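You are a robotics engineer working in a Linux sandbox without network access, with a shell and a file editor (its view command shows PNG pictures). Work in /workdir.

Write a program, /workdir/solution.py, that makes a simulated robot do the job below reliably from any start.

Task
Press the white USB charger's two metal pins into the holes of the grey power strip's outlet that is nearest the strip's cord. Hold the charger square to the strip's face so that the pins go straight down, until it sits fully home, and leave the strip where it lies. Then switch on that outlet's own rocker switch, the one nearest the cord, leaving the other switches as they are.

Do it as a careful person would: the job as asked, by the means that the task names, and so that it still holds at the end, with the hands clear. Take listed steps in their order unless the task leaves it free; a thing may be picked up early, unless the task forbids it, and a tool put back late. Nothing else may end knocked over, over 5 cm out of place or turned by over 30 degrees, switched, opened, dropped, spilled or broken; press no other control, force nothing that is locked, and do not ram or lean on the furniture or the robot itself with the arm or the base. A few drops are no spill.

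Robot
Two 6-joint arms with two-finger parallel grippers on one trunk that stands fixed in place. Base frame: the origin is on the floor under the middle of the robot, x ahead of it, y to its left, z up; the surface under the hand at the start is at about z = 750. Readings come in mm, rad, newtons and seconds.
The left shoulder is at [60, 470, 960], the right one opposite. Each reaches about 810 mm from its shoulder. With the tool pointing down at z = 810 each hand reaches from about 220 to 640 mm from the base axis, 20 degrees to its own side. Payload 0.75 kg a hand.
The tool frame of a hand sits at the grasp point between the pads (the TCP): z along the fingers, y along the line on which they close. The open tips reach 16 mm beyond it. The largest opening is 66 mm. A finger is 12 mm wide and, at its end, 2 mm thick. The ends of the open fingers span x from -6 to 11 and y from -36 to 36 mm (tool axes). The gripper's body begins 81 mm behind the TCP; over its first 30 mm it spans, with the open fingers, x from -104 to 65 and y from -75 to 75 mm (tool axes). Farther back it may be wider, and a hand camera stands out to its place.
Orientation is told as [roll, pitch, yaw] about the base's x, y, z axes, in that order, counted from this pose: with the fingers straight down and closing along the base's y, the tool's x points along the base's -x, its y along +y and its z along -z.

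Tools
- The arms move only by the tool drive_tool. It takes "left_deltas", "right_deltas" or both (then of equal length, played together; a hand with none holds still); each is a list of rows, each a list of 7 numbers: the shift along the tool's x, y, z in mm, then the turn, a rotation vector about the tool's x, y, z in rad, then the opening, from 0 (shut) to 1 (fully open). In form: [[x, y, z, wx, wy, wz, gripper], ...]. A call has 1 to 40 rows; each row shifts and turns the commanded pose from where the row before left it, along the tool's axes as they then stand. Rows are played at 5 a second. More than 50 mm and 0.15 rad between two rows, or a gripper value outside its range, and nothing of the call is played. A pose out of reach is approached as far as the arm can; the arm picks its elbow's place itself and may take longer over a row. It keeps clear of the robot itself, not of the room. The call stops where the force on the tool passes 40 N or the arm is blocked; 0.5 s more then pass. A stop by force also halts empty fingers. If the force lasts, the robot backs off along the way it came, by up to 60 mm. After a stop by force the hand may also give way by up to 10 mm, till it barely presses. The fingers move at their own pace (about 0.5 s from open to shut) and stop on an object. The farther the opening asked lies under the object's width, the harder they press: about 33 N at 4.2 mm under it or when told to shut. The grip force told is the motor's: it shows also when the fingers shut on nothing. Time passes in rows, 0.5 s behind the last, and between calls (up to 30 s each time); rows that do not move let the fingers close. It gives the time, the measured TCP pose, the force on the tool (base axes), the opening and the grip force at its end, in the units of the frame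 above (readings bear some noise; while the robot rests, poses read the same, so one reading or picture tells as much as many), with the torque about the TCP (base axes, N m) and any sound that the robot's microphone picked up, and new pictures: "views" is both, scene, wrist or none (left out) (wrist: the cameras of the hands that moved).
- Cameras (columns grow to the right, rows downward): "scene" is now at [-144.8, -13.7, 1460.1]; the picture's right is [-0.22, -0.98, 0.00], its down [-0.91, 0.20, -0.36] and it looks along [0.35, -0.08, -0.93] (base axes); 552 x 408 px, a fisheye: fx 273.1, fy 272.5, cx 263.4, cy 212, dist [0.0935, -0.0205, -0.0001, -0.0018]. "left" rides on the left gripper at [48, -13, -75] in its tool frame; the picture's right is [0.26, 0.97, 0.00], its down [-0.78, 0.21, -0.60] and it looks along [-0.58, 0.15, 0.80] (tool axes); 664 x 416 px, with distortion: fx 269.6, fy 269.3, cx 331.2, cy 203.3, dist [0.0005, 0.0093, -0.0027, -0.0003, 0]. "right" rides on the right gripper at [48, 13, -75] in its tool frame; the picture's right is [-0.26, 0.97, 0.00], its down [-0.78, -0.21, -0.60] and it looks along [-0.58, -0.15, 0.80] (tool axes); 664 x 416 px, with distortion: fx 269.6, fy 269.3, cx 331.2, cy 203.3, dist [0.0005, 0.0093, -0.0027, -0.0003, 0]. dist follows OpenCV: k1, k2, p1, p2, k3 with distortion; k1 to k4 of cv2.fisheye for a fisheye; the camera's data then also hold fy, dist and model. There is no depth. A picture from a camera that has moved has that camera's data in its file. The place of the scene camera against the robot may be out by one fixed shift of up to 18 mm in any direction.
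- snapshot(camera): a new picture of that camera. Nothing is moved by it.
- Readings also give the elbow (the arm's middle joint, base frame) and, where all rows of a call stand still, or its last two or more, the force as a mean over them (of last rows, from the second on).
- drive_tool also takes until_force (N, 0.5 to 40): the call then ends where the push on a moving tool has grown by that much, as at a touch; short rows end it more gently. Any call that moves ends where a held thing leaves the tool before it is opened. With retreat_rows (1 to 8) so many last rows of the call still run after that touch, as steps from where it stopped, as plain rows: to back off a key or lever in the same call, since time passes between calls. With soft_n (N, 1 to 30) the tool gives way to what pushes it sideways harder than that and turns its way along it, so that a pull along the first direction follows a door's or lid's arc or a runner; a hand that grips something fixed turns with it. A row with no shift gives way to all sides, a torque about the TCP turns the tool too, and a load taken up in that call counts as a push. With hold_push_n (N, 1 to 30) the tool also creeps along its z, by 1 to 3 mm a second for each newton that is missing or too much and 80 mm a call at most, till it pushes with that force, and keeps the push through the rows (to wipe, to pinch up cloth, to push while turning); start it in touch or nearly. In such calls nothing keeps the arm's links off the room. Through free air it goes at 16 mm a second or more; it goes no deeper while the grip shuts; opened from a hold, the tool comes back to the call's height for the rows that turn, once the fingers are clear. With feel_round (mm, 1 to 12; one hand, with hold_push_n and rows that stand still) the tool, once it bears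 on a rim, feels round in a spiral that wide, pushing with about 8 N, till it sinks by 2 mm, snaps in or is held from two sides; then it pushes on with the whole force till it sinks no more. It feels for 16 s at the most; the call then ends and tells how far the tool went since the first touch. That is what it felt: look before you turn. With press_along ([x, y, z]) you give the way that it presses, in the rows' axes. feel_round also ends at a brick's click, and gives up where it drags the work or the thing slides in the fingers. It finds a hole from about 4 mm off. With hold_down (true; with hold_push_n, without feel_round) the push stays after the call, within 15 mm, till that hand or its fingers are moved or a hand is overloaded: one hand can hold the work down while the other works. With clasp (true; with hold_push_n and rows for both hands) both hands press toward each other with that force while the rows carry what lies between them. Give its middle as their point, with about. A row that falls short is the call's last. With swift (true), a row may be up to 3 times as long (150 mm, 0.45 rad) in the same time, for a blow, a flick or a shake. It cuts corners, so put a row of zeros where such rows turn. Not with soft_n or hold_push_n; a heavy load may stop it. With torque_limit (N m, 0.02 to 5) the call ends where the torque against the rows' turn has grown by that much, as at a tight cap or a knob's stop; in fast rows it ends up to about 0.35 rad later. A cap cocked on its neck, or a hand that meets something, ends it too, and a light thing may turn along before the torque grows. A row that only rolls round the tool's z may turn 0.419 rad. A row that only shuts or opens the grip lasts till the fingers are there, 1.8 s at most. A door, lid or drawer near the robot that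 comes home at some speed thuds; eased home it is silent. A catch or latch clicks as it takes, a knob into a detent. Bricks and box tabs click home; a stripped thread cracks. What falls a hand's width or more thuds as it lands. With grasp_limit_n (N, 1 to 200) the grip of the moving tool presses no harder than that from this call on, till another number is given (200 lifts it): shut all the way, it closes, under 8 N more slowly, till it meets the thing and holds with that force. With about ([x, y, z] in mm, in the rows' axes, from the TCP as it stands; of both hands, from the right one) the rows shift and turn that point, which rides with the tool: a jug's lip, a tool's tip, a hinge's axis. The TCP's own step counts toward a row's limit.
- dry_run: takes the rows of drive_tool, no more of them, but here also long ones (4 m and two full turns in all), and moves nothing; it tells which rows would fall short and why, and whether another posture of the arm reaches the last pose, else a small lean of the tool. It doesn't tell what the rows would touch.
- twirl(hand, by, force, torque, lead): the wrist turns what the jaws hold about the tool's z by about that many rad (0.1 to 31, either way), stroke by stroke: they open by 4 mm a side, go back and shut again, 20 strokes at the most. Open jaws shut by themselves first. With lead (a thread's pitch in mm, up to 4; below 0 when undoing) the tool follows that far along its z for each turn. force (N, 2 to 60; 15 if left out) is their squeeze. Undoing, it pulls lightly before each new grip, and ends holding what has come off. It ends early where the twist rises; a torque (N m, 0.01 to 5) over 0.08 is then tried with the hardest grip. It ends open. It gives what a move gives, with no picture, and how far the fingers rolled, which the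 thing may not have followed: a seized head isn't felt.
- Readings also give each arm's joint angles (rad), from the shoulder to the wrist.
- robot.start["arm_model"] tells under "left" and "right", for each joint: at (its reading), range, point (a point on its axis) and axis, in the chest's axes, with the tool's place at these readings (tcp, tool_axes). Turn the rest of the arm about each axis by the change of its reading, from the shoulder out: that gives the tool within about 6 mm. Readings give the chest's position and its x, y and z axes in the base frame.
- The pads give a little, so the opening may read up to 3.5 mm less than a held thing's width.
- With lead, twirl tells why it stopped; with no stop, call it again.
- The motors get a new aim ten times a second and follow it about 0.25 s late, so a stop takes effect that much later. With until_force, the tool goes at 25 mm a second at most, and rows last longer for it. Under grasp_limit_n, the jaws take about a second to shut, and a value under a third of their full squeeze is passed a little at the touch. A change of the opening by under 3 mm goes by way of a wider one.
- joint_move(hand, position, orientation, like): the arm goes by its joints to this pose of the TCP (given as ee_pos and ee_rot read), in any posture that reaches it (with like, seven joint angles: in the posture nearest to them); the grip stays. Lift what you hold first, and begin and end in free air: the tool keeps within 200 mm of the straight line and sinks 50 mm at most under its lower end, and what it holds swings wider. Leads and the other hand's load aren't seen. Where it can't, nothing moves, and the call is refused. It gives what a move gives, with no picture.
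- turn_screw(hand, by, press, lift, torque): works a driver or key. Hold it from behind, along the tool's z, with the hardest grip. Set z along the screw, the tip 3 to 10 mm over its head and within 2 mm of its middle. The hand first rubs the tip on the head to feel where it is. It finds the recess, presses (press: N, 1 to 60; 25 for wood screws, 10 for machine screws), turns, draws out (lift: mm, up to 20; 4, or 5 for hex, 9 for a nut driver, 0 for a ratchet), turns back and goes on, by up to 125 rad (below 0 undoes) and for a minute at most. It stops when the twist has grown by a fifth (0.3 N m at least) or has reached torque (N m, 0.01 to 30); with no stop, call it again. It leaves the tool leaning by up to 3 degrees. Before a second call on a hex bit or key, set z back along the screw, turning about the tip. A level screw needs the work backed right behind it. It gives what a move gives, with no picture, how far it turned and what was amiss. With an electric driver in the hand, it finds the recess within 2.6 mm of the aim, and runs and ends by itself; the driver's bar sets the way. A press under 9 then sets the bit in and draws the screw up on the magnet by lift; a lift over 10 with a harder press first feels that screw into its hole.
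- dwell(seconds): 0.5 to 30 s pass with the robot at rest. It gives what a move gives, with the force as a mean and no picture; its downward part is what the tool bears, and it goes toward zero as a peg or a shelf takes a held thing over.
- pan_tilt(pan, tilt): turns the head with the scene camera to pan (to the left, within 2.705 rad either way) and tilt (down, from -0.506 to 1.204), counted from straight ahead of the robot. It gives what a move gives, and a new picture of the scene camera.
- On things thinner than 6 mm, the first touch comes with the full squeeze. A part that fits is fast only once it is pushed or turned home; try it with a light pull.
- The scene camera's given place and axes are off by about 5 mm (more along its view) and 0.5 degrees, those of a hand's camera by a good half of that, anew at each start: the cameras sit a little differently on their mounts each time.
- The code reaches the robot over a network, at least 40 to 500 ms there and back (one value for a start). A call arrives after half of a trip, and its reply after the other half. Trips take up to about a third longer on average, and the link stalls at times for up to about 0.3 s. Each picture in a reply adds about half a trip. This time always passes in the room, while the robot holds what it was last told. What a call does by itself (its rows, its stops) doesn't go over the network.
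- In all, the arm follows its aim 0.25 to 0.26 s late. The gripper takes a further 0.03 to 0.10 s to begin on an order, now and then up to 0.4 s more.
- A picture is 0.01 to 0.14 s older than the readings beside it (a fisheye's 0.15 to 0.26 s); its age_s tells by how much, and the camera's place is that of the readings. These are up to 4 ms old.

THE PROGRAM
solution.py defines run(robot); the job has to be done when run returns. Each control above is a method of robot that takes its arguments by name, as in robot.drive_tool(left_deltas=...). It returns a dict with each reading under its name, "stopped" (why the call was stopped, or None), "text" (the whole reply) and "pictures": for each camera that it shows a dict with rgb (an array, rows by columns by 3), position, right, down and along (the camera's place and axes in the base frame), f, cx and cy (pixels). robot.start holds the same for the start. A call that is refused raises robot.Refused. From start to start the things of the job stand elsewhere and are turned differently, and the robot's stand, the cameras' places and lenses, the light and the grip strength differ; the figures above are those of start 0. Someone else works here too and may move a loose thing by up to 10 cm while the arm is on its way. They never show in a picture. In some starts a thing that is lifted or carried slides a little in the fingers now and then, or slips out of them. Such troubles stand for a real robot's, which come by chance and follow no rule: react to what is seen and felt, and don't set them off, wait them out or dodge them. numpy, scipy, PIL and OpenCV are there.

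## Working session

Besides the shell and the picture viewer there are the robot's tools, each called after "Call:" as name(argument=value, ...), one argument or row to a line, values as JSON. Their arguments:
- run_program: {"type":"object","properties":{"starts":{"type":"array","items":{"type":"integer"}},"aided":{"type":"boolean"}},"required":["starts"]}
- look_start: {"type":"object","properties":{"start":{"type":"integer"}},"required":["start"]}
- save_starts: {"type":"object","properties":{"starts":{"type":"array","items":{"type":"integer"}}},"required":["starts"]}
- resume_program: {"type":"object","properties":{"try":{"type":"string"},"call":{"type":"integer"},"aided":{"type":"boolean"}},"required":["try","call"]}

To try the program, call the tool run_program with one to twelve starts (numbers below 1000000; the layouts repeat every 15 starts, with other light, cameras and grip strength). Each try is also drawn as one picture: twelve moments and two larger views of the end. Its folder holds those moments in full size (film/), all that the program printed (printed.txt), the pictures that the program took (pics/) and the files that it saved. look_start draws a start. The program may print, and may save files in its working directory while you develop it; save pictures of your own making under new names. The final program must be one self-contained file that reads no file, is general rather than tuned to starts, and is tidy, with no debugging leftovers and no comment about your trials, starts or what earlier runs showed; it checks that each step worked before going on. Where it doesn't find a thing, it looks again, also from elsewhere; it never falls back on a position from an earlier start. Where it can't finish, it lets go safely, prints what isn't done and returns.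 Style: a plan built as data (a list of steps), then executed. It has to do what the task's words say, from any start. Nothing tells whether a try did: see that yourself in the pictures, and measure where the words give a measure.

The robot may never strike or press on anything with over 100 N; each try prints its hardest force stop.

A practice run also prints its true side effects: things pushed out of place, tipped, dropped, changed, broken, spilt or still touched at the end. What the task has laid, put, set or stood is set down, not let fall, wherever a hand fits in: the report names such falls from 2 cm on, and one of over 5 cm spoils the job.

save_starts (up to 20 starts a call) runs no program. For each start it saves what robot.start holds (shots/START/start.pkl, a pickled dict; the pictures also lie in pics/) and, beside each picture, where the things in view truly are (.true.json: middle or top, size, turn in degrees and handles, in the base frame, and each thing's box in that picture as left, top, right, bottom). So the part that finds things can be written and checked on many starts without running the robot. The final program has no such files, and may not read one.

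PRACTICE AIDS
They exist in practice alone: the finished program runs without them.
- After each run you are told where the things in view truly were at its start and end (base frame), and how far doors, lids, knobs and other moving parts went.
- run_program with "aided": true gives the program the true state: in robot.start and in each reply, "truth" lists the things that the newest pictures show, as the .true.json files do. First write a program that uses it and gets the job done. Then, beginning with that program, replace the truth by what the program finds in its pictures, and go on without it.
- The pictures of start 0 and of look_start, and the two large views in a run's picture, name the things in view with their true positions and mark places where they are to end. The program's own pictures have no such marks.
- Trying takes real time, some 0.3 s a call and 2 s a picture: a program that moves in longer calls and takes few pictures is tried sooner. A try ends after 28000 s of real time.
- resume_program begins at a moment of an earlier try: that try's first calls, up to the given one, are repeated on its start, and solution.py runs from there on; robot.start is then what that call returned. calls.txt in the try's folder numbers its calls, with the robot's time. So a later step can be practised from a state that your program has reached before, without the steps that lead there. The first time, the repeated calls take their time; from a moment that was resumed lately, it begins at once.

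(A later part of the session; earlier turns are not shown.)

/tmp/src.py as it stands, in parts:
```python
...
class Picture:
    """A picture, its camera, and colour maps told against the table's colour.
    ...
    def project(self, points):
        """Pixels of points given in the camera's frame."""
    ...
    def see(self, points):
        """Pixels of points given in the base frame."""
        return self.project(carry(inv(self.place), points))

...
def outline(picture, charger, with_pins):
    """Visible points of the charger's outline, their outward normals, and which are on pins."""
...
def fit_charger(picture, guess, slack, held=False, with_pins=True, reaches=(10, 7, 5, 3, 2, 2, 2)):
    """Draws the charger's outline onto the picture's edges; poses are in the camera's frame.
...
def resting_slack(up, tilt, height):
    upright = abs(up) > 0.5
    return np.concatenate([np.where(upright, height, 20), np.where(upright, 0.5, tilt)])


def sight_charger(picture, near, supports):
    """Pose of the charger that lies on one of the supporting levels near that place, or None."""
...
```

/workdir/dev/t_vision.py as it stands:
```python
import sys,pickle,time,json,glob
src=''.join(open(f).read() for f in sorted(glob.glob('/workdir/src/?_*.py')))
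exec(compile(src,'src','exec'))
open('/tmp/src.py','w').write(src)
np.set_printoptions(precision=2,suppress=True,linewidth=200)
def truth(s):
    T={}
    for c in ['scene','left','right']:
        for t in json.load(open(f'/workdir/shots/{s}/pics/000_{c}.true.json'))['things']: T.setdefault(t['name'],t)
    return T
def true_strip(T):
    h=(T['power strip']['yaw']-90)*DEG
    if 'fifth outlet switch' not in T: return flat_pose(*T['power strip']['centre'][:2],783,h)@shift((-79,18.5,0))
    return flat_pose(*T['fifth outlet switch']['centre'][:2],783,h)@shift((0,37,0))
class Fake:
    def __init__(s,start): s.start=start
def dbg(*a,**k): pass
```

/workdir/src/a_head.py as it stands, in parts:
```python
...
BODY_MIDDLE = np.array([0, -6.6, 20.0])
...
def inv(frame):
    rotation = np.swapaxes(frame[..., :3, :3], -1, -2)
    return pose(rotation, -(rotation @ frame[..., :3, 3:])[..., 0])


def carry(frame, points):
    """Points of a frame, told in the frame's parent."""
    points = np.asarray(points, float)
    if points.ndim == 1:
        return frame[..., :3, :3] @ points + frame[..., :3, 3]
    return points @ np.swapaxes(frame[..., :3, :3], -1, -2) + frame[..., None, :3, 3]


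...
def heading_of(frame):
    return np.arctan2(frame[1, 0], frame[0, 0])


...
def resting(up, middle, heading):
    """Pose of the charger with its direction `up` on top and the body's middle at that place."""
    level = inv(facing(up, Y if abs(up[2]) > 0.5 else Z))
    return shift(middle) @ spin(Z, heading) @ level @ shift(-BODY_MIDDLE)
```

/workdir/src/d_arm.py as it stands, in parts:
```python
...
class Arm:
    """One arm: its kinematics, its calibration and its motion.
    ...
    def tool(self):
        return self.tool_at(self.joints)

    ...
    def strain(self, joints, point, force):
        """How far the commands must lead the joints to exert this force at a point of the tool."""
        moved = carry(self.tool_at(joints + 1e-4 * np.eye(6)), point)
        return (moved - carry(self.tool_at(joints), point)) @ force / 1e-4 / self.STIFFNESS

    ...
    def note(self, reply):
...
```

View /workdir/pics/a.png

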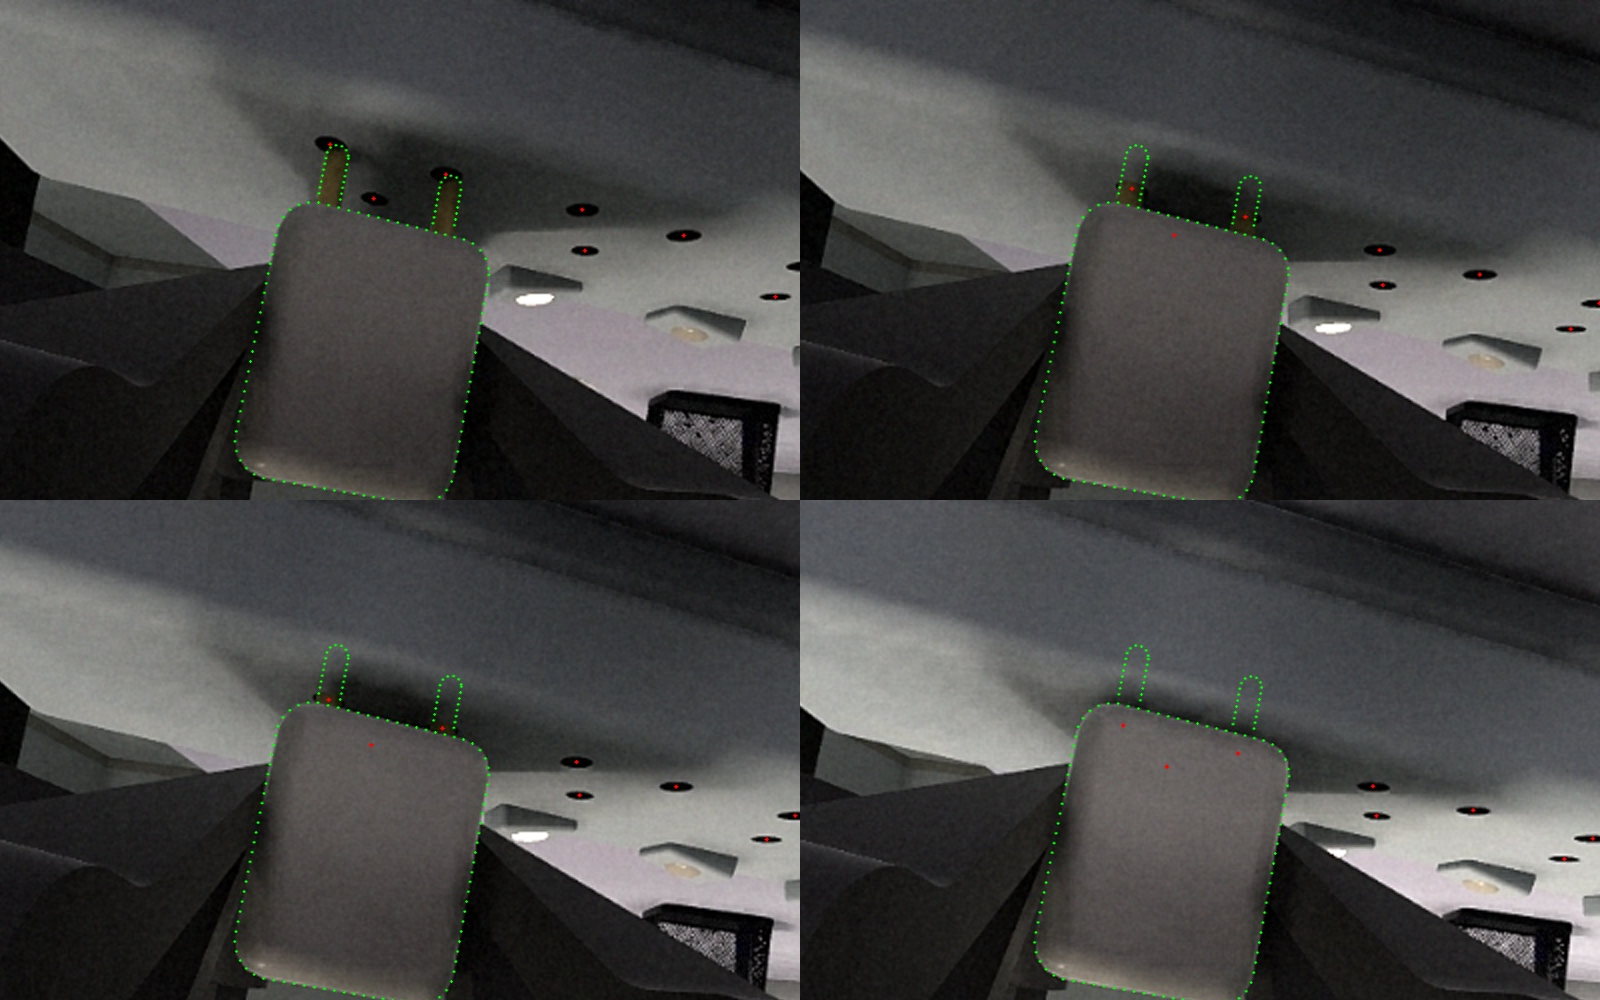

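```bash
cd /workdir
cat >> dev/t_vision.py <<'EOF'
def load(run,*more):
    """pictures of a run by call number, placed with the run's last calibration"""
    L=pickle.load(open(f'/workdir/runs/{run}/log.pkl','rb'))
    st=pickle.load(open(sorted(glob.glob(f'/workdir/runs/{run}/state_*.pkl'))[-1],'rb'))
    arms={n:Arm(Fake(L[0][3]),n) for n in ('left','right')}
    for a,o in zip(arms.values(),st['arms']): vars(a).update(o)
    for m in more: L+=pickle.load(open(f'/workdir/runs/{m}/log.pkl','rb'))[1:]
    P={}
    for n,name,kw,r in L[1:]:
        for h,a in arms.items():
            if h in r.get('pictures',{}) and h+'_deltas' in kw:
                a.note(r);P[n]=(lambda d=r['pictures'][h],pl=a.tool@a.mount,t=a.tone:Picture(d,pl,t)),r,a
    return P,st,L
def overlay(picture,chargers,k=2,crop=None):
    im=cv2.resize(np.clip(picture.rgb*1.4,0,255).astype(np.uint8)[...,::-1],None,fx=k,fy=k,interpolation=cv2.INTER_CUBIC)
    for c,col in zip(chargers,[(0,255,0),(0,0,255),(255,100,0)]):
        for p in picture.project(carry(c,outline(picture,c,True)[0][::2])): cv2.circle(im,tuple(int(v) for v in ((p+.5)*k-.5)*8),6,col,-1,cv2.LINE_AA,3)
    if crop:
        x,y=(picture.project(carry(chargers[0],BODY_MIDDLE))*k).astype(int);im=np.pad(im,((crop,crop),(crop,crop),(0,0)))[y:y+2*crop,x:x+2*crop]
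    return im
EOF
python3 - <<'EOF'
exec(open('/workdir/dev/t_vision.py').read())
P,st,L=load('009_start3')
ims=[]
for n,near in ((45,(510,-94,769)),(73,(420,-60,769))):
    p=P[n][0]();t=time.time();c=sight_charger(p,np.array(near,float),(750.1,783.1));print(time.time()-t,carry(c,BODY_MIDDLE),c[2,:3],[ (t['centre'],t['yaw']) for t in P[n][1]['truth'] if t['name']=='USB charger'])
    m=carry(c,BODY_MIDDLE);e=p.place[:3,3];m=e+(m-e)*(769.1-e[2])/(m[2]-e[2])
    g=resting(Y,m,0);g=resting(Y,m,heading_of(c)-heading_of(g))
    f=fit_charger(p,inv(p.place)@g,resting_slack(Y,.02,1.));print(f.body,f.pins,carry(p.place@f.pose,BODY_MIDDLE))
    ims.append(overlay(p,[inv(p.place)@c,f.pose],4,300))
    w=np.clip(128+p.warm*600,0,255).astype(np.uint8);x,y=(p.see(m)).astype(int)
    ims.append(cv2.cvtColor(cv2.resize(np.pad(w,75)[y:y+150,x:x+150],(600,600)),cv2.COLOR_GRAY2BGR))
cv2.imwrite('pics/a.png',np.vstack([np.hstack(ims[:2]),np.hstack(ims[2:])]))
print(P[45][1].keys())
EOF
```

```text
2.518360137939453 [503.3  -94.3  762.62] [-0.03  1.   -0.04] [([510.0, -94.0, 769.0], -143.0)]
0.7887323943661971 1.0 [503.39 -98.47 768.47]
2.455914258956909 [420.6  -59.18 768.22] [0.   1.   0.01] [([427.0, -62.0, 769.0], -29.0)]
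0.9318181818181818 1.0 [420.61 -59.17 768.21]
dict_keys(['stopped', 'text', 'time', 'left_ee_pos', 'left_ee_rot', 'left_force', 'left_mean force', 'left_torque', 'left_finger_gap', 'left_grasp_force', 'left_joint angles', 'left_elbow', 'right_ee_pos', 'right_ee_rot', 'right_force', 'right_mean force', 'right_torque', 'right_finger_gap', 'right_grasp_force', 'right_joint angles', 'right_elbow', "right joints allow a turn about the tool's z of", 'chest position', 'chest axes', 'head pan, tilt', 'truth', 'pictures'])
```

View /workdir/pics/a.png

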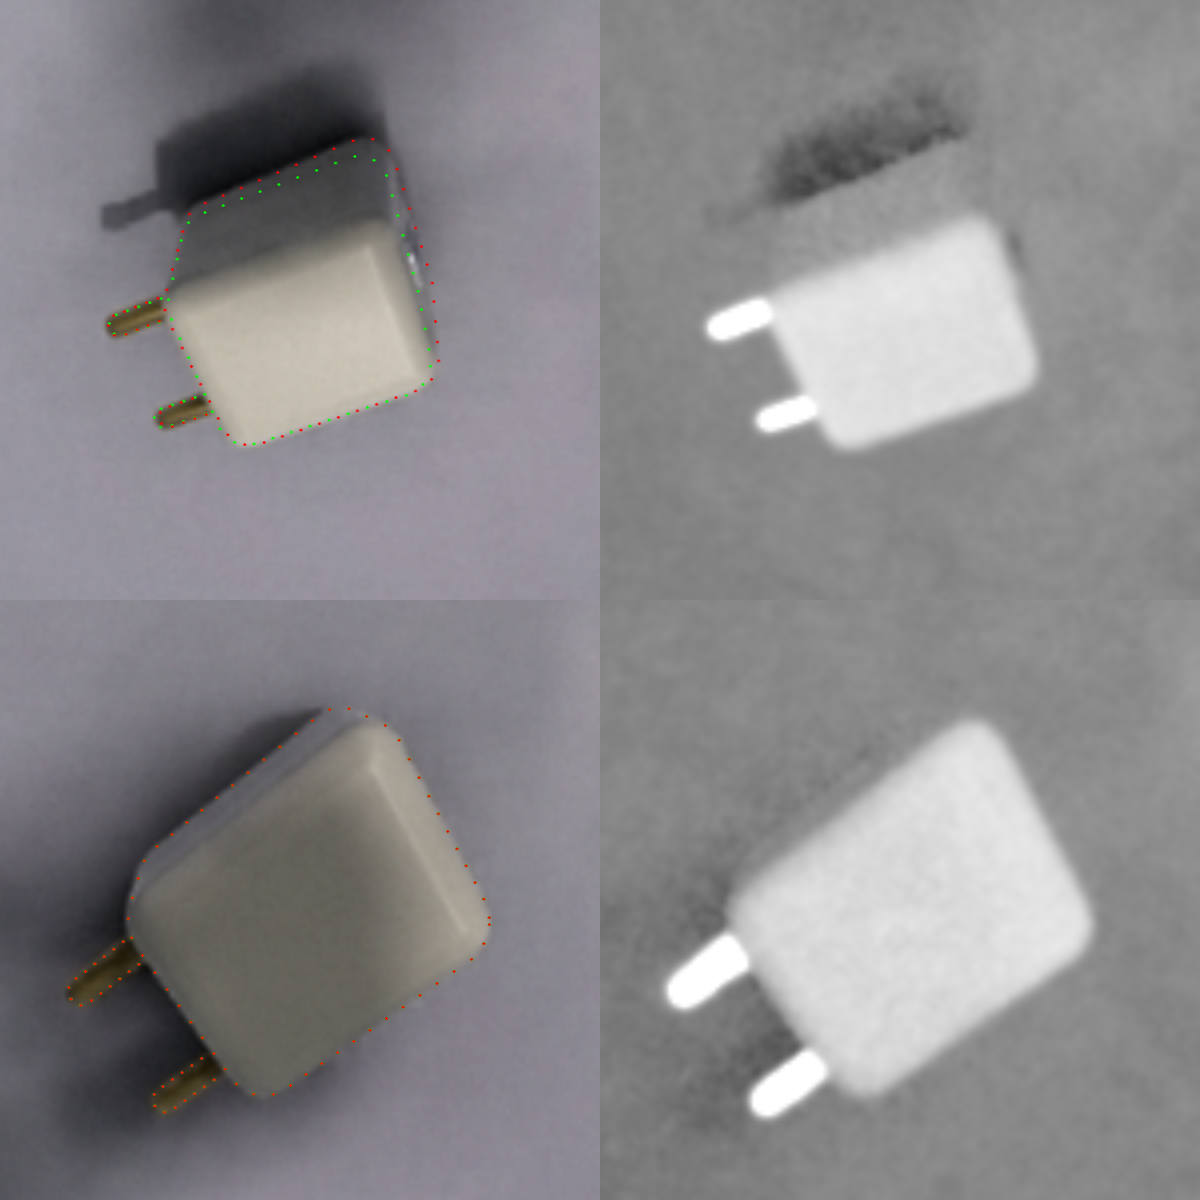

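```bash
cd /workdir; wc -l src/* dev/*.py; cat src/a_head.py
```

```text
  145 src/a_head.py
  346 src/b_vision.py
   91 src/c_room.py
  286 src/d_arm.py
  102 src/e_plan.py
  258 src/f_job.py
   17 dev/build.py
   84 dev/cal_charger.py
   59 dev/cal_strip.py
   38 dev/errmodel.py
   21 dev/exp_fric.py
   15 dev/exp_push.py
   35 dev/exp_reset.py
   82 dev/kin.py
   14 dev/mont.py
   19 dev/shape.py
   14 dev/t1.py
   10 dev/t2.py
   15 dev/t3.py
   14 dev/t4.py
   37 dev/t_vision.py
  105 dev/wrap.py
 1807 total
"""Plug the USB charger into the outlet nearest the strip's cord and switch that outlet on.

The arms calibrate themselves on the strip's hole pattern. The charger is then found, laid handy
if need be, taken with a leaning hand, turned pins down and steered into the holes by the hand's
camera. Lengths are in mm, angles in rad, poses are 4 x 4 matrices in the base frame.

Strip frame: origin on the face, between the two pin holes of the outlet nearest the cord; x away
from the cord, y away from the rockers, z up. Charger frame: origin between the roots of the pins,
z toward its back; it coincides with the strip frame when the charger is home.
"""
from collections import namedtuple
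from itertools import product

import cv2
import numpy as np
from scipy.ndimage import distance_transform_edt, gaussian_filter1d, map_coordinates
from scipy.optimize import least_squares
from scipy.spatial.transform import Rotation

X, Y, Z = np.eye(3)
DEG = np.pi / 180
TABLE_Z = 750.0

STRIP_HEIGHT = 33.0
STRIP_BOX = ((-77, -50.5, -STRIP_HEIGHT), (235, 13.5, 0))
ROCKERS_BOX = ((-10, -43, 0), (182, -31, 5))
CORD_BOX = ((-120, -28, -STRIP_HEIGHT), (-77, -9, -8))
OUTLET_PITCH = 43.0
HOLES = np.array([(OUTLET_PITCH * k + x, y, 0) for k in range(5)
                  for x, y in ((-9.5, 0), (9.5, 0), (0, -15))])
LAMPS = np.array([(OUTLET_PITCH * k, -37, 3.5) for k in range(5)])
STRIP_MIDDLE = np.mean(STRIP_BOX, axis=0) * (1, 1, 0)

BODY_MIDDLE = np.array([0, -6.6, 20.0])
BODY_HALF = np.array([16, 19, 20.0])
BODY_ROUNDING = 5.5
PIN_X, PIN_LENGTH, PIN_RADIUS = 9.5, 13.0, 1.75

FULL_GAP = 66.0
PLATFORM_BOX = ((-400, -700, 0), (176, 700, 835))
WORK_AREA = ((200, -420), (760, 460))


class Trouble(Exception):
    """A step did not give the result that it checks for."""


# ---------------------------------------------------------------- geometry

def pose(rotation=np.eye(3), position=(0, 0, 0)):
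    rotation, position = np.asarray(rotation, float), np.asarray(position, float)
    result = np.zeros(np.broadcast_shapes(rotation.shape[:-2], position.shape[:-1]) + (4, 4))
    result[..., :3, :3], result[..., :3, 3], result[..., 3, 3] = rotation, position, 1
    return result


def shift(vector):
    return pose(position=vector)


def turn(vector):
    vector = np.asarray(vector, float)
    matrices = Rotation.from_rotvec(vector.reshape(-1, 3)).as_matrix()
    return pose(matrices.reshape(vector.shape[:-1] + (3, 3)))


def spin(axis, angle):
    cross, angle = np.cross(np.eye(3), axis), np.asarray(angle, float)[..., None, None]
    return pose(np.eye(3) + np.sin(angle) * cross + (1 - np.cos(angle)) * (cross @ cross))


def inv(frame):
    rotation = np.swapaxes(frame[..., :3, :3], -1, -2)
    return pose(rotation, -(rotation @ frame[..., :3, 3:])[..., 0])


def carry(frame, points):
    """Points of a frame, told in the frame's parent."""
    points = np.asarray(points, float)
    if points.ndim == 1:
        return frame[..., :3, :3] @ points + frame[..., :3, 3]
    return points @ np.swapaxes(frame[..., :3, :3], -1, -2) + frame[..., None, :3, 3]


def pack(frame):
    """A pose as six numbers: shift, then rotation vector."""
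    turns = Rotation.from_matrix(frame[..., :3, :3].reshape(-1, 3, 3)).as_rotvec()
    return np.concatenate([frame[..., :3, 3], turns.reshape(frame.shape[:-2] + (3,))], axis=-1)


def unpack(six):
    return shift(six[..., :3]) @ turn(six[..., 3:])


def norm(vectors):
    return np.linalg.norm(vectors, axis=-1)


def unit(vectors):
    return vectors / norm(vectors)[..., None]


def apart(first, second):
    """Distance and angle between two poses."""
    six = pack(inv(first) @ second)
    return norm(six[..., :3]), norm(six[..., 3:])


def facing(z, y):
    """The orientation with this z axis whose y axis lies nearest to the given one."""
    z = unit(np.asarray(z, float))
    x = unit(np.cross(y, z))
    return pose(np.stack([x, np.cross(z, x), z], axis=-1))


def flat_pose(x, y, z, heading):
    return shift((x, y, z)) @ spin(Z, heading)


def heading_of(frame):
    return np.arctan2(frame[1, 0], frame[0, 0])


def box_corners(box):
    return np.array(list(product(*np.transpose(box))), float)


def box_distance(points, box):
    low, high = np.asarray(box, float)
    beyond = np.maximum(low - points, points - high)
    return norm(np.maximum(beyond, 0)) + np.minimum(beyond.max(axis=-1), 0)


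def body_distance(points):
    """Distance from the charger's rounded body, for points in the charger frame."""
    core = BODY_HALF - BODY_ROUNDING
    return box_distance(points, (BODY_MIDDLE - core, BODY_MIDDLE + core)) - BODY_ROUNDING


def resting(up, middle, heading):
    """Pose of the charger with its direction `up` on top and the body's middle at that place."""
    level = inv(facing(up, Y if abs(up[2]) > 0.5 else Z))
    return shift(middle) @ spin(Z, heading) @ level @ shift(-BODY_MIDDLE)
```

```bash
cd /workdir; cat src/b_vision.py
```

```text
# ---------------------------------------------------------------- pictures

def camera_place(data):
    axes = np.column_stack([data["right"], data["down"], data["along"]])
    return pose(Rotation.from_matrix(axes).as_matrix(), data["position"])


def disc(size):
    return cv2.getStructuringElement(cv2.MORPH_ELLIPSE, (size, size))


def sample(image, pixels):
    return map_coordinates(image, [pixels[..., 1], pixels[..., 0]], order=1, mode="nearest")


class Picture:
    """A picture, its camera, and colour maps told against the table's colour.

    `warm` (log red/blue) is raised on the charger and much more on its pins; `pink` (log
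    red/green) is lowered on the strip. Neither is changed much by shadows.
    """

    DARK = 42

    def __init__(self, data, place, tone=None):
        self.data, self.place = data, place
        self.rgb = np.asarray(data["rgb"], np.float32)
        self.focal = np.array([data["f"], data.get("fy", data["f"])])
        self.centre = np.array([data["cx"], data["cy"]])
        soft = cv2.GaussianBlur(self.rgb, (0, 0), 0.8) + 4
        self.light = soft.mean(axis=2)
        warm, pink = np.log(soft[..., 0] / soft[..., 2]), np.log(soft[..., 0] / soft[..., 1])
        self.tone = self._table_tone(warm, pink) if tone is None else tone
        self.warm, self.pink = warm - self.tone[0], pink - self.tone[1]

    def _table_tone(self, warm, pink):
        (x0, y0), (x1, y1) = WORK_AREA
        grid = np.array(list(product(range(x0 + 40, x1, 8), range(y0, y1, 8), [TABLE_Z])))
        pixels = self.see(grid)
        pixels = pixels[self.shows(pixels)]
        pixels = pixels[sample(self.light, pixels) > 1.3 * self.DARK]
        if len(pixels) < 100:
            raise Trouble("too little of the table is in view")
        return np.median(sample(warm, pixels)), np.median(sample(pink, pixels))

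    def project(self, points):
        """Pixels of points given in the camera's frame."""
        x, y = np.moveaxis(points[..., :2] / np.maximum(points[..., 2:], 1.0), -1, 0)
        k, r2 = self.data.get("dist", np.zeros(5)), x * x + y * y
        if self.data.get("model") == "fisheye":
            radius = np.sqrt(r2) + 1e-9
            angle = np.arctan(radius)
            scale = angle * np.polyval([*k[3::-1], 1], angle ** 2) / radius
            bent = x * scale, y * scale
        else:
            scale = 1 + r2 * (k[0] + r2 * (k[1] + r2 * k[4]))
            bent = (x * scale + 2 * k[2] * x * y + k[3] * (r2 + 2 * x * x),
                    y * scale + 2 * k[3] * x * y + k[2] * (r2 + 2 * y * y))
        return np.clip(np.stack(bent, axis=-1), -8, 8) * self.focal + self.centre

    def see(self, points):
        """Pixels of points given in the base frame."""
        return self.project(carry(inv(self.place), points))

    def shows(self, pixels, border=3):
        size = np.array(self.light.shape[::-1])
        return np.all((pixels >= border) & (pixels < size - border), axis=-1)

    def on_level(self, pixels, z):
        """Where the rays through these pixels meet the level z."""
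        rays = np.concatenate([(pixels - self.centre) / self.focal, np.ones((len(pixels), 1))], 1)
        for _ in range(8):
            rays[:, :2] += (pixels - self.project(rays)) / self.focal
        rays = rays @ self.place[:3, :3].T
        eye = self.place[:3, 3]
        return eye + rays * (z - eye[2]) / np.minimum(rays[:, 2:], -0.02)

    def cover(self, pixels):
        """Mask of the convex hull of these pixels."""
        mask = np.zeros(self.light.shape, np.uint8)
        cv2.fillConvexPoly(mask, cv2.convexHull(np.round(pixels * 8).astype(np.int32)), 1, shift=3)
        return mask


def blobs(mask):
    """The pixels of each connected part of a mask."""
    count, labels = cv2.connectedComponents(mask.astype(np.uint8))
    rows, columns = np.nonzero(labels)
    pixels, owner = np.column_stack([columns, rows]), labels[rows, columns]
    return [pixels[owner == k] for k in range(1, count)]


# ---------------------------------------------------------------- finding the strip

Sighting = namedtuple("Sighting", "pose spread holes")


def dark_spots(picture):
    """Centres of the small dark spots that lie on a bright, even ground."""
    ground = cv2.morphologyEx(picture.light, cv2.MORPH_CLOSE, disc(25))
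    depth = 1 - picture.light / ground
    _, labels, stats, _ = cv2.connectedComponentsWithStats((depth > 0.3).astype(np.uint8))
    spots = []
    for label, (x, y, width, height, area) in enumerate(stats):
        if not (3 <= area and 0.4 * width * height <= area and max(width, height) < 28
                and picture.shows(np.array([(x, y), (x + width, y + height)])).all()):
            continue
        window = np.s_[y - 3:y + height + 3, x - 3:x + width + 3]
        near = cv2.dilate((labels[window] == label).astype(np.uint8), disc(5))
        around = picture.light[window][cv2.dilate(near, disc(3)) > near]
        level = np.median(around)
        if level < picture.DARK or np.percentile(around, 5) < 0.72 * level:
            continue
        moments = cv2.moments(np.maximum(0.88 - picture.light[window] / level, 0) * near)
        if moments["m00"] > 1:
            spots.append((x - 3 + moments["m10"] / moments["m00"],
                          y - 3 + moments["m01"] / moments["m00"]))
    return np.reshape(spots, (-1, 2))


def strip_guesses(points):
    """Level poses of the strip that lay most holes on these points, the best first."""
    flat, model = points[:, 0] + 1j * points[:, 1], HOLES[:, 0] + 1j * HOLES[:, 1]
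    steps = (flat[None] - flat[:, None]) / OUTLET_PITCH
    first, second = np.nonzero(abs(np.log(abs(steps) + 1e-9)) < 0.25)
    scale = np.repeat(steps[first, second], 12)
    origin = np.repeat(flat[first], 12) - scale * np.tile(model[:12], len(first))
    laid = origin[:, None] + scale[:, None] * model
    misses = np.minimum(abs(laid[..., None] - flat).min(axis=2), 7).sum(axis=1)
    guesses = []
    for k in np.argsort(misses):
        if all(abs(laid[k] - other).max() > 15 for other, _ in guesses):
            guesses.append((laid[k], flat_pose(origin[k].real, origin[k].imag, points[0, 2],
                                               np.angle(scale[k]))))
        if len(guesses) == 8:
            break
    return guesses


def fit_strip(picture, spots, guess, laid):
    """Fits the hole pattern to the spots, beginning with the holes laid at the given pixels."""
    start = inv(picture.place) @ guess
    six = np.zeros(6)
    for reach in (8, 4, 2, 1, 0.5):
        gaps = norm(laid[:, None] - spots)
        nearest = gaps.argmin(axis=1)
        used = (gaps.min(axis=1) < reach) & (gaps.argmin(axis=0)[nearest] == np.arange(len(laid)))
        if used.sum() < 6 or np.ptp(HOLES[used, 1]) == 0:
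            return None

        def misses(six):
            seen = picture.project(carry(start @ unpack(six), HOLES[used]))
            return np.concatenate([(seen - spots[nearest[used]]).ravel(), 0.3 * six[3:]])

        fit = least_squares(misses, six, loss="soft_l1", f_scale=reach / 3, x_scale="jac")
        six = fit.x
        laid = picture.project(carry(start @ unpack(six), HOLES))
    spread = np.linalg.inv(fit.jac.T @ fit.jac) * 0.1 ** 2
    return Sighting(start @ unpack(six), spread, used)


def sight_strip(picture, level, expected=None):
    """The strip's pose in the camera's frame, from its holes, or None."""
    spots = dark_spots(picture)
    points = picture.on_level(spots, level)
    near = norm(points - picture.place[:3, 3]) < 600
    spots, points = spots[near], points[near]
    if len(spots) < 6:
        return None
    best, best_score = None, 5.5
    for laid, guess in strip_guesses(points):
        laid = np.column_stack([laid.real, laid.imag, np.full(len(laid), level)])
        sighting = fit_strip(picture, spots, guess, picture.see(laid))
        if sighting is None or (picture.place @ sighting.pose)[2, 2] < np.cos(14 * DEG):
            continue
        pixels = picture.project(carry(sighting.pose, HOLES))
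        blank = (~sighting.holes & picture.shows(pixels, 10) & (sample(picture.warm, pixels) < 0.05)
                 & (sample(picture.light, pixels) > 1.5 * picture.DARK))
        score = sighting.holes.sum() - blank.sum()
        if expected is not None and apart(expected, picture.place @ sighting.pose)[0] < 15:
            score += 1.5
        if score > best_score:
            best, best_score = sighting, score
    return best


def lamps_lit(picture, strip):
    """For each rocker's lamp True or False, or None where it is not in view."""
    states = []
    for lamp in LAMPS:
        ring = lamp + 4.5 * spin(Z, np.arange(12) * 30 * DEG)[:, :3, 0]
        pixels = picture.see(carry(strip, ring))
        if not picture.shows(pixels).all() or sample(picture.light, pixels).min() < picture.DARK:
            states.append(None)
        else:
            states.append(bool(np.percentile(picture.light[picture.cover(pixels) > 0], 85) > 215))
    return states


# ---------------------------------------------------------------- finding the charger

Match = namedtuple("Match", "pose body pins")


def charger_parts():
    """Points on the charger's three convex parts: the body and the two pins."""
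    k = np.arange(400) + 0.5
    height, around = 1 - k / 200, np.pi * (1 + 5 ** 0.5) * k
    radius = np.sqrt(1 - height ** 2)
    ball = np.column_stack([radius * np.cos(around), radius * np.sin(around), height])
    body = BODY_MIDDLE + np.sign(ball) * (BODY_HALF - BODY_ROUNDING) + BODY_ROUNDING * ball
    pin = np.where(ball[:, 2:] < 0, PIN_RADIUS * (ball + Z) - PIN_LENGTH * Z,
                   PIN_RADIUS * ball * (1, 1, 0))
    return body, pin - PIN_X * X, pin + PIN_X * X


PARTS = charger_parts()
UPS = (Y, -Y, X, -X, -Z)


def outline(picture, charger, with_pins):
    """Visible points of the charger's outline, their outward normals, and which are on pins."""
    eye = inv(charger)[:3, 3]
    found = []
    for index, part in enumerate(PARTS if with_pins else PARTS[:1]):
        pixels = picture.project(carry(charger, part))
        hull = cv2.convexHull(pixels.astype(np.float32), returnPoints=False)[:, 0]
        hull = np.append(hull, hull[0])
        sides = np.diff(pixels[hull], axis=0)
        walked = np.concatenate([[0], np.cumsum(norm(sides))])
        steps = np.arange(0, walked[-1], 1.5 if index else 2.5)
        points = np.column_stack([np.interp(steps, walked, axis) for axis in part[hull].T])
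        normals = unit(sides[np.searchsorted(walked, steps, "right") - 1][:, ::-1] * (1, -1))
        if index:
            rays = points[:, None] + unit(eye - points)[:, None] * np.arange(0, 50, 2.0)[:, None]
            clear = body_distance(rays).min(axis=1) > 0.8
            points, normals = points[clear], normals[clear]
        found.append((points, normals, np.full(len(points), index > 0)))
    return [np.concatenate(column) for column in zip(*found)]


def find_edges(picture, pixels, normals, on_pin, reach, held):
    """Offsets along the normals to the charger's edge, which were found, and which could be."""
    offsets = np.arange(-reach - 2.5, reach + 2.6, 0.25)
    lines = pixels[:, None] + normals[:, None] * offsets[:, None]
    lines = lines + np.multiply.outer((-1.2, 0, 1.2), normals[:, None, ::-1] * (1, -1))
    warm, light = (sample(image, lines).mean(axis=0) for image in (picture.warm, picture.light))
    lit = np.clip(light / picture.DARK * 2.5 - 1.7, 0, 1)
    inside = np.where(on_pin[:, None], np.clip((warm - 0.17) / 0.3, 0, 1),
                      np.clip(warm / 0.09, 0, 1) * lit)
    drop = -4 * gaussian_filter1d(inside, 3.5, axis=1, order=1)
    drop[:, abs(offsets) > reach] = 0
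    best = drop.argmax(axis=1)
    found = drop.max(axis=1) > 0.08
    if reach <= 2:
        colour = np.stack([sample(picture.rgb[..., c], lines).mean(axis=0) for c in range(3)], -1)
        slope = 4 * gaussian_filter1d(colour, 2.5, axis=1, order=1)
        strength = norm(slope) + 3 * abs(slope[..., 0] - slope[..., 2])
        strength[:, abs(offsets) > reach] = 0
        peak = strength.argmax(axis=1)
        sharp = ~on_pin & (strength.max(axis=1) > 7) & (abs(offsets[peak]) < reach)
        best, found = np.where(sharp, peak, best), found | sharp
    open_view = picture.shows(pixels, 4) & (on_pin | (warm.max(axis=1) < 0.35))
    open_view &= (light.min(axis=1) > 0.85 * picture.DARK) | (held & ~on_pin)
    open_view |= on_pin & picture.shows(pixels, 4) & (light[:, -1] > picture.DARK)
    return offsets[best], found & open_view, open_view


def fit_charger(picture, guess, slack, held=False, with_pins=True, reaches=(10, 7, 5, 3, 2, 2, 2)):
    """Draws the charger's outline onto the picture's edges; poses are in the camera's frame.

    `slack` tells how far the guess may be off along and about the charger's axes. The match tells
    which share of the body's outline, and how many points of the pins', lie on an edge.
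    """
    middle = shift(BODY_MIDDLE)
    charger, firmness = guess, np.diag(1 / np.asarray(slack, float) ** 2)
    for reach in reaches:
        if carry(charger, BODY_MIDDLE)[2] < 45 or not picture.shows(
                picture.project(carry(charger, BODY_MIDDLE))):
            return Match(guess, 0, 0)
        points, normals, on_pin = outline(picture, charger, with_pins)
        pixels = picture.project(carry(charger, points))
        offsets, found, open_view = find_edges(picture, pixels, normals, on_pin, reach, held)
        edges = pixels + normals * offsets[:, None]
        for _ in range(4):
            seen = carry(charger, points)
            misses = np.sum((edges - picture.project(seen)) * normals, axis=1)
            pull = np.column_stack([normals, -np.sum(normals * seen[:, :2], axis=1) / seen[:, 2]])
            pull = pull * picture.focal[0] / seen[:, 2:] @ charger[:3, :3]
            slopes = np.hstack([pull, np.cross(points - BODY_MIDDLE, pull)])
            weights = found * (1 + on_pin) / (1 + (misses / (0.3 * reach)) ** 2) / reach
            strayed = pack(inv(guess @ middle) @ charger @ middle)
            step = np.linalg.solve(slopes.T * weights @ slopes + firmness,
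                                   slopes.T @ (weights * misses) - firmness @ strayed)
            charger = charger @ middle @ unpack(step) @ inv(middle)
    hit = found & (abs(misses) < 1.1)
    body = hit[~on_pin].sum() / max(open_view[~on_pin].sum(), 0.6 * (~on_pin).sum())
    return Match(charger, body, hit[on_pin].sum() / max(open_view[on_pin].sum(), 8))


def colour_score(picture, charger):
    """How well the colours inside the charger's outline bear out this pose (camera's frame)."""
    body, *pins = (picture.project(carry(charger, part[::5])) for part in PARTS)
    body = picture.cover(body) > 0
    pins = (picture.cover(pins[0]) | picture.cover(pins[1])) > 0
    if inv(charger)[2, 3] > 0:
        pins &= ~body
    score = 0.0
    for mask, level, weight in ((body & ~pins, 0.05, 1), (pins, 0.25, 5)):
        warm = picture.warm[mask][picture.light[mask] > picture.DARK]
        score += weight * np.clip(warm / level - 1, -1, 1).sum()
    return score


def resting_slack(up, tilt, height):
    upright = abs(up) > 0.5
    return np.concatenate([np.where(upright, height, 20), np.where(upright, 0.5, tilt)])


def sight_charger(picture, near, supports):
    """Pose of the charger that lies on one of the supporting levels near that place, or None."""
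    mask = (picture.warm > 0.06) & (picture.light > picture.DARK)
    found = []
    for blob in blobs(cv2.morphologyEx(mask.astype(np.uint8), cv2.MORPH_OPEN, disc(9))):
        pixel = blob.mean(axis=0)[None]
        middle = picture.on_level(pixel, supports[0] + 19)[0]
        area = len(blob) * (carry(inv(picture.place), middle)[2] / picture.focal[0]) ** 2
        if 700 < area < 5000 and norm(middle[:2] - near[:2]) < 130:
            found.append((norm(middle[:2] - near[:2]), pixel))
    for _, pixel in sorted(found, key=lambda item: item[0])[:3]:
        matches = []
        for level, up in product(supports, UPS):
            middle = picture.on_level(pixel, level + abs(up) @ BODY_HALF)[0]
            guesses = inv(picture.place) @ resting(up, middle, np.arange(0, 360, 12) * DEG)
            scores = [colour_score(picture, guess) for guess in guesses]
            for k in np.argsort(scores)[-3:]:
                matches.append(fit_charger(picture, guesses[k], resting_slack(up, 0.02, 1.0)))
        matches.sort(key=lambda match: -match.body - 0.5 * match.pins)
        matches += [fit_charger(picture, match.pose, (20, 20, 20, 0.5, 0.5, 0.5))
                    for match in matches[:6] if matches[0].body < 0.8 or matches[0].pins < 0.6]
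        best = max(matches, key=lambda match: match.body + 0.5 * match.pins)
        if best.body > 0.6 and best.pins > 0.4:
            return picture.place @ best.pose
    return None
```

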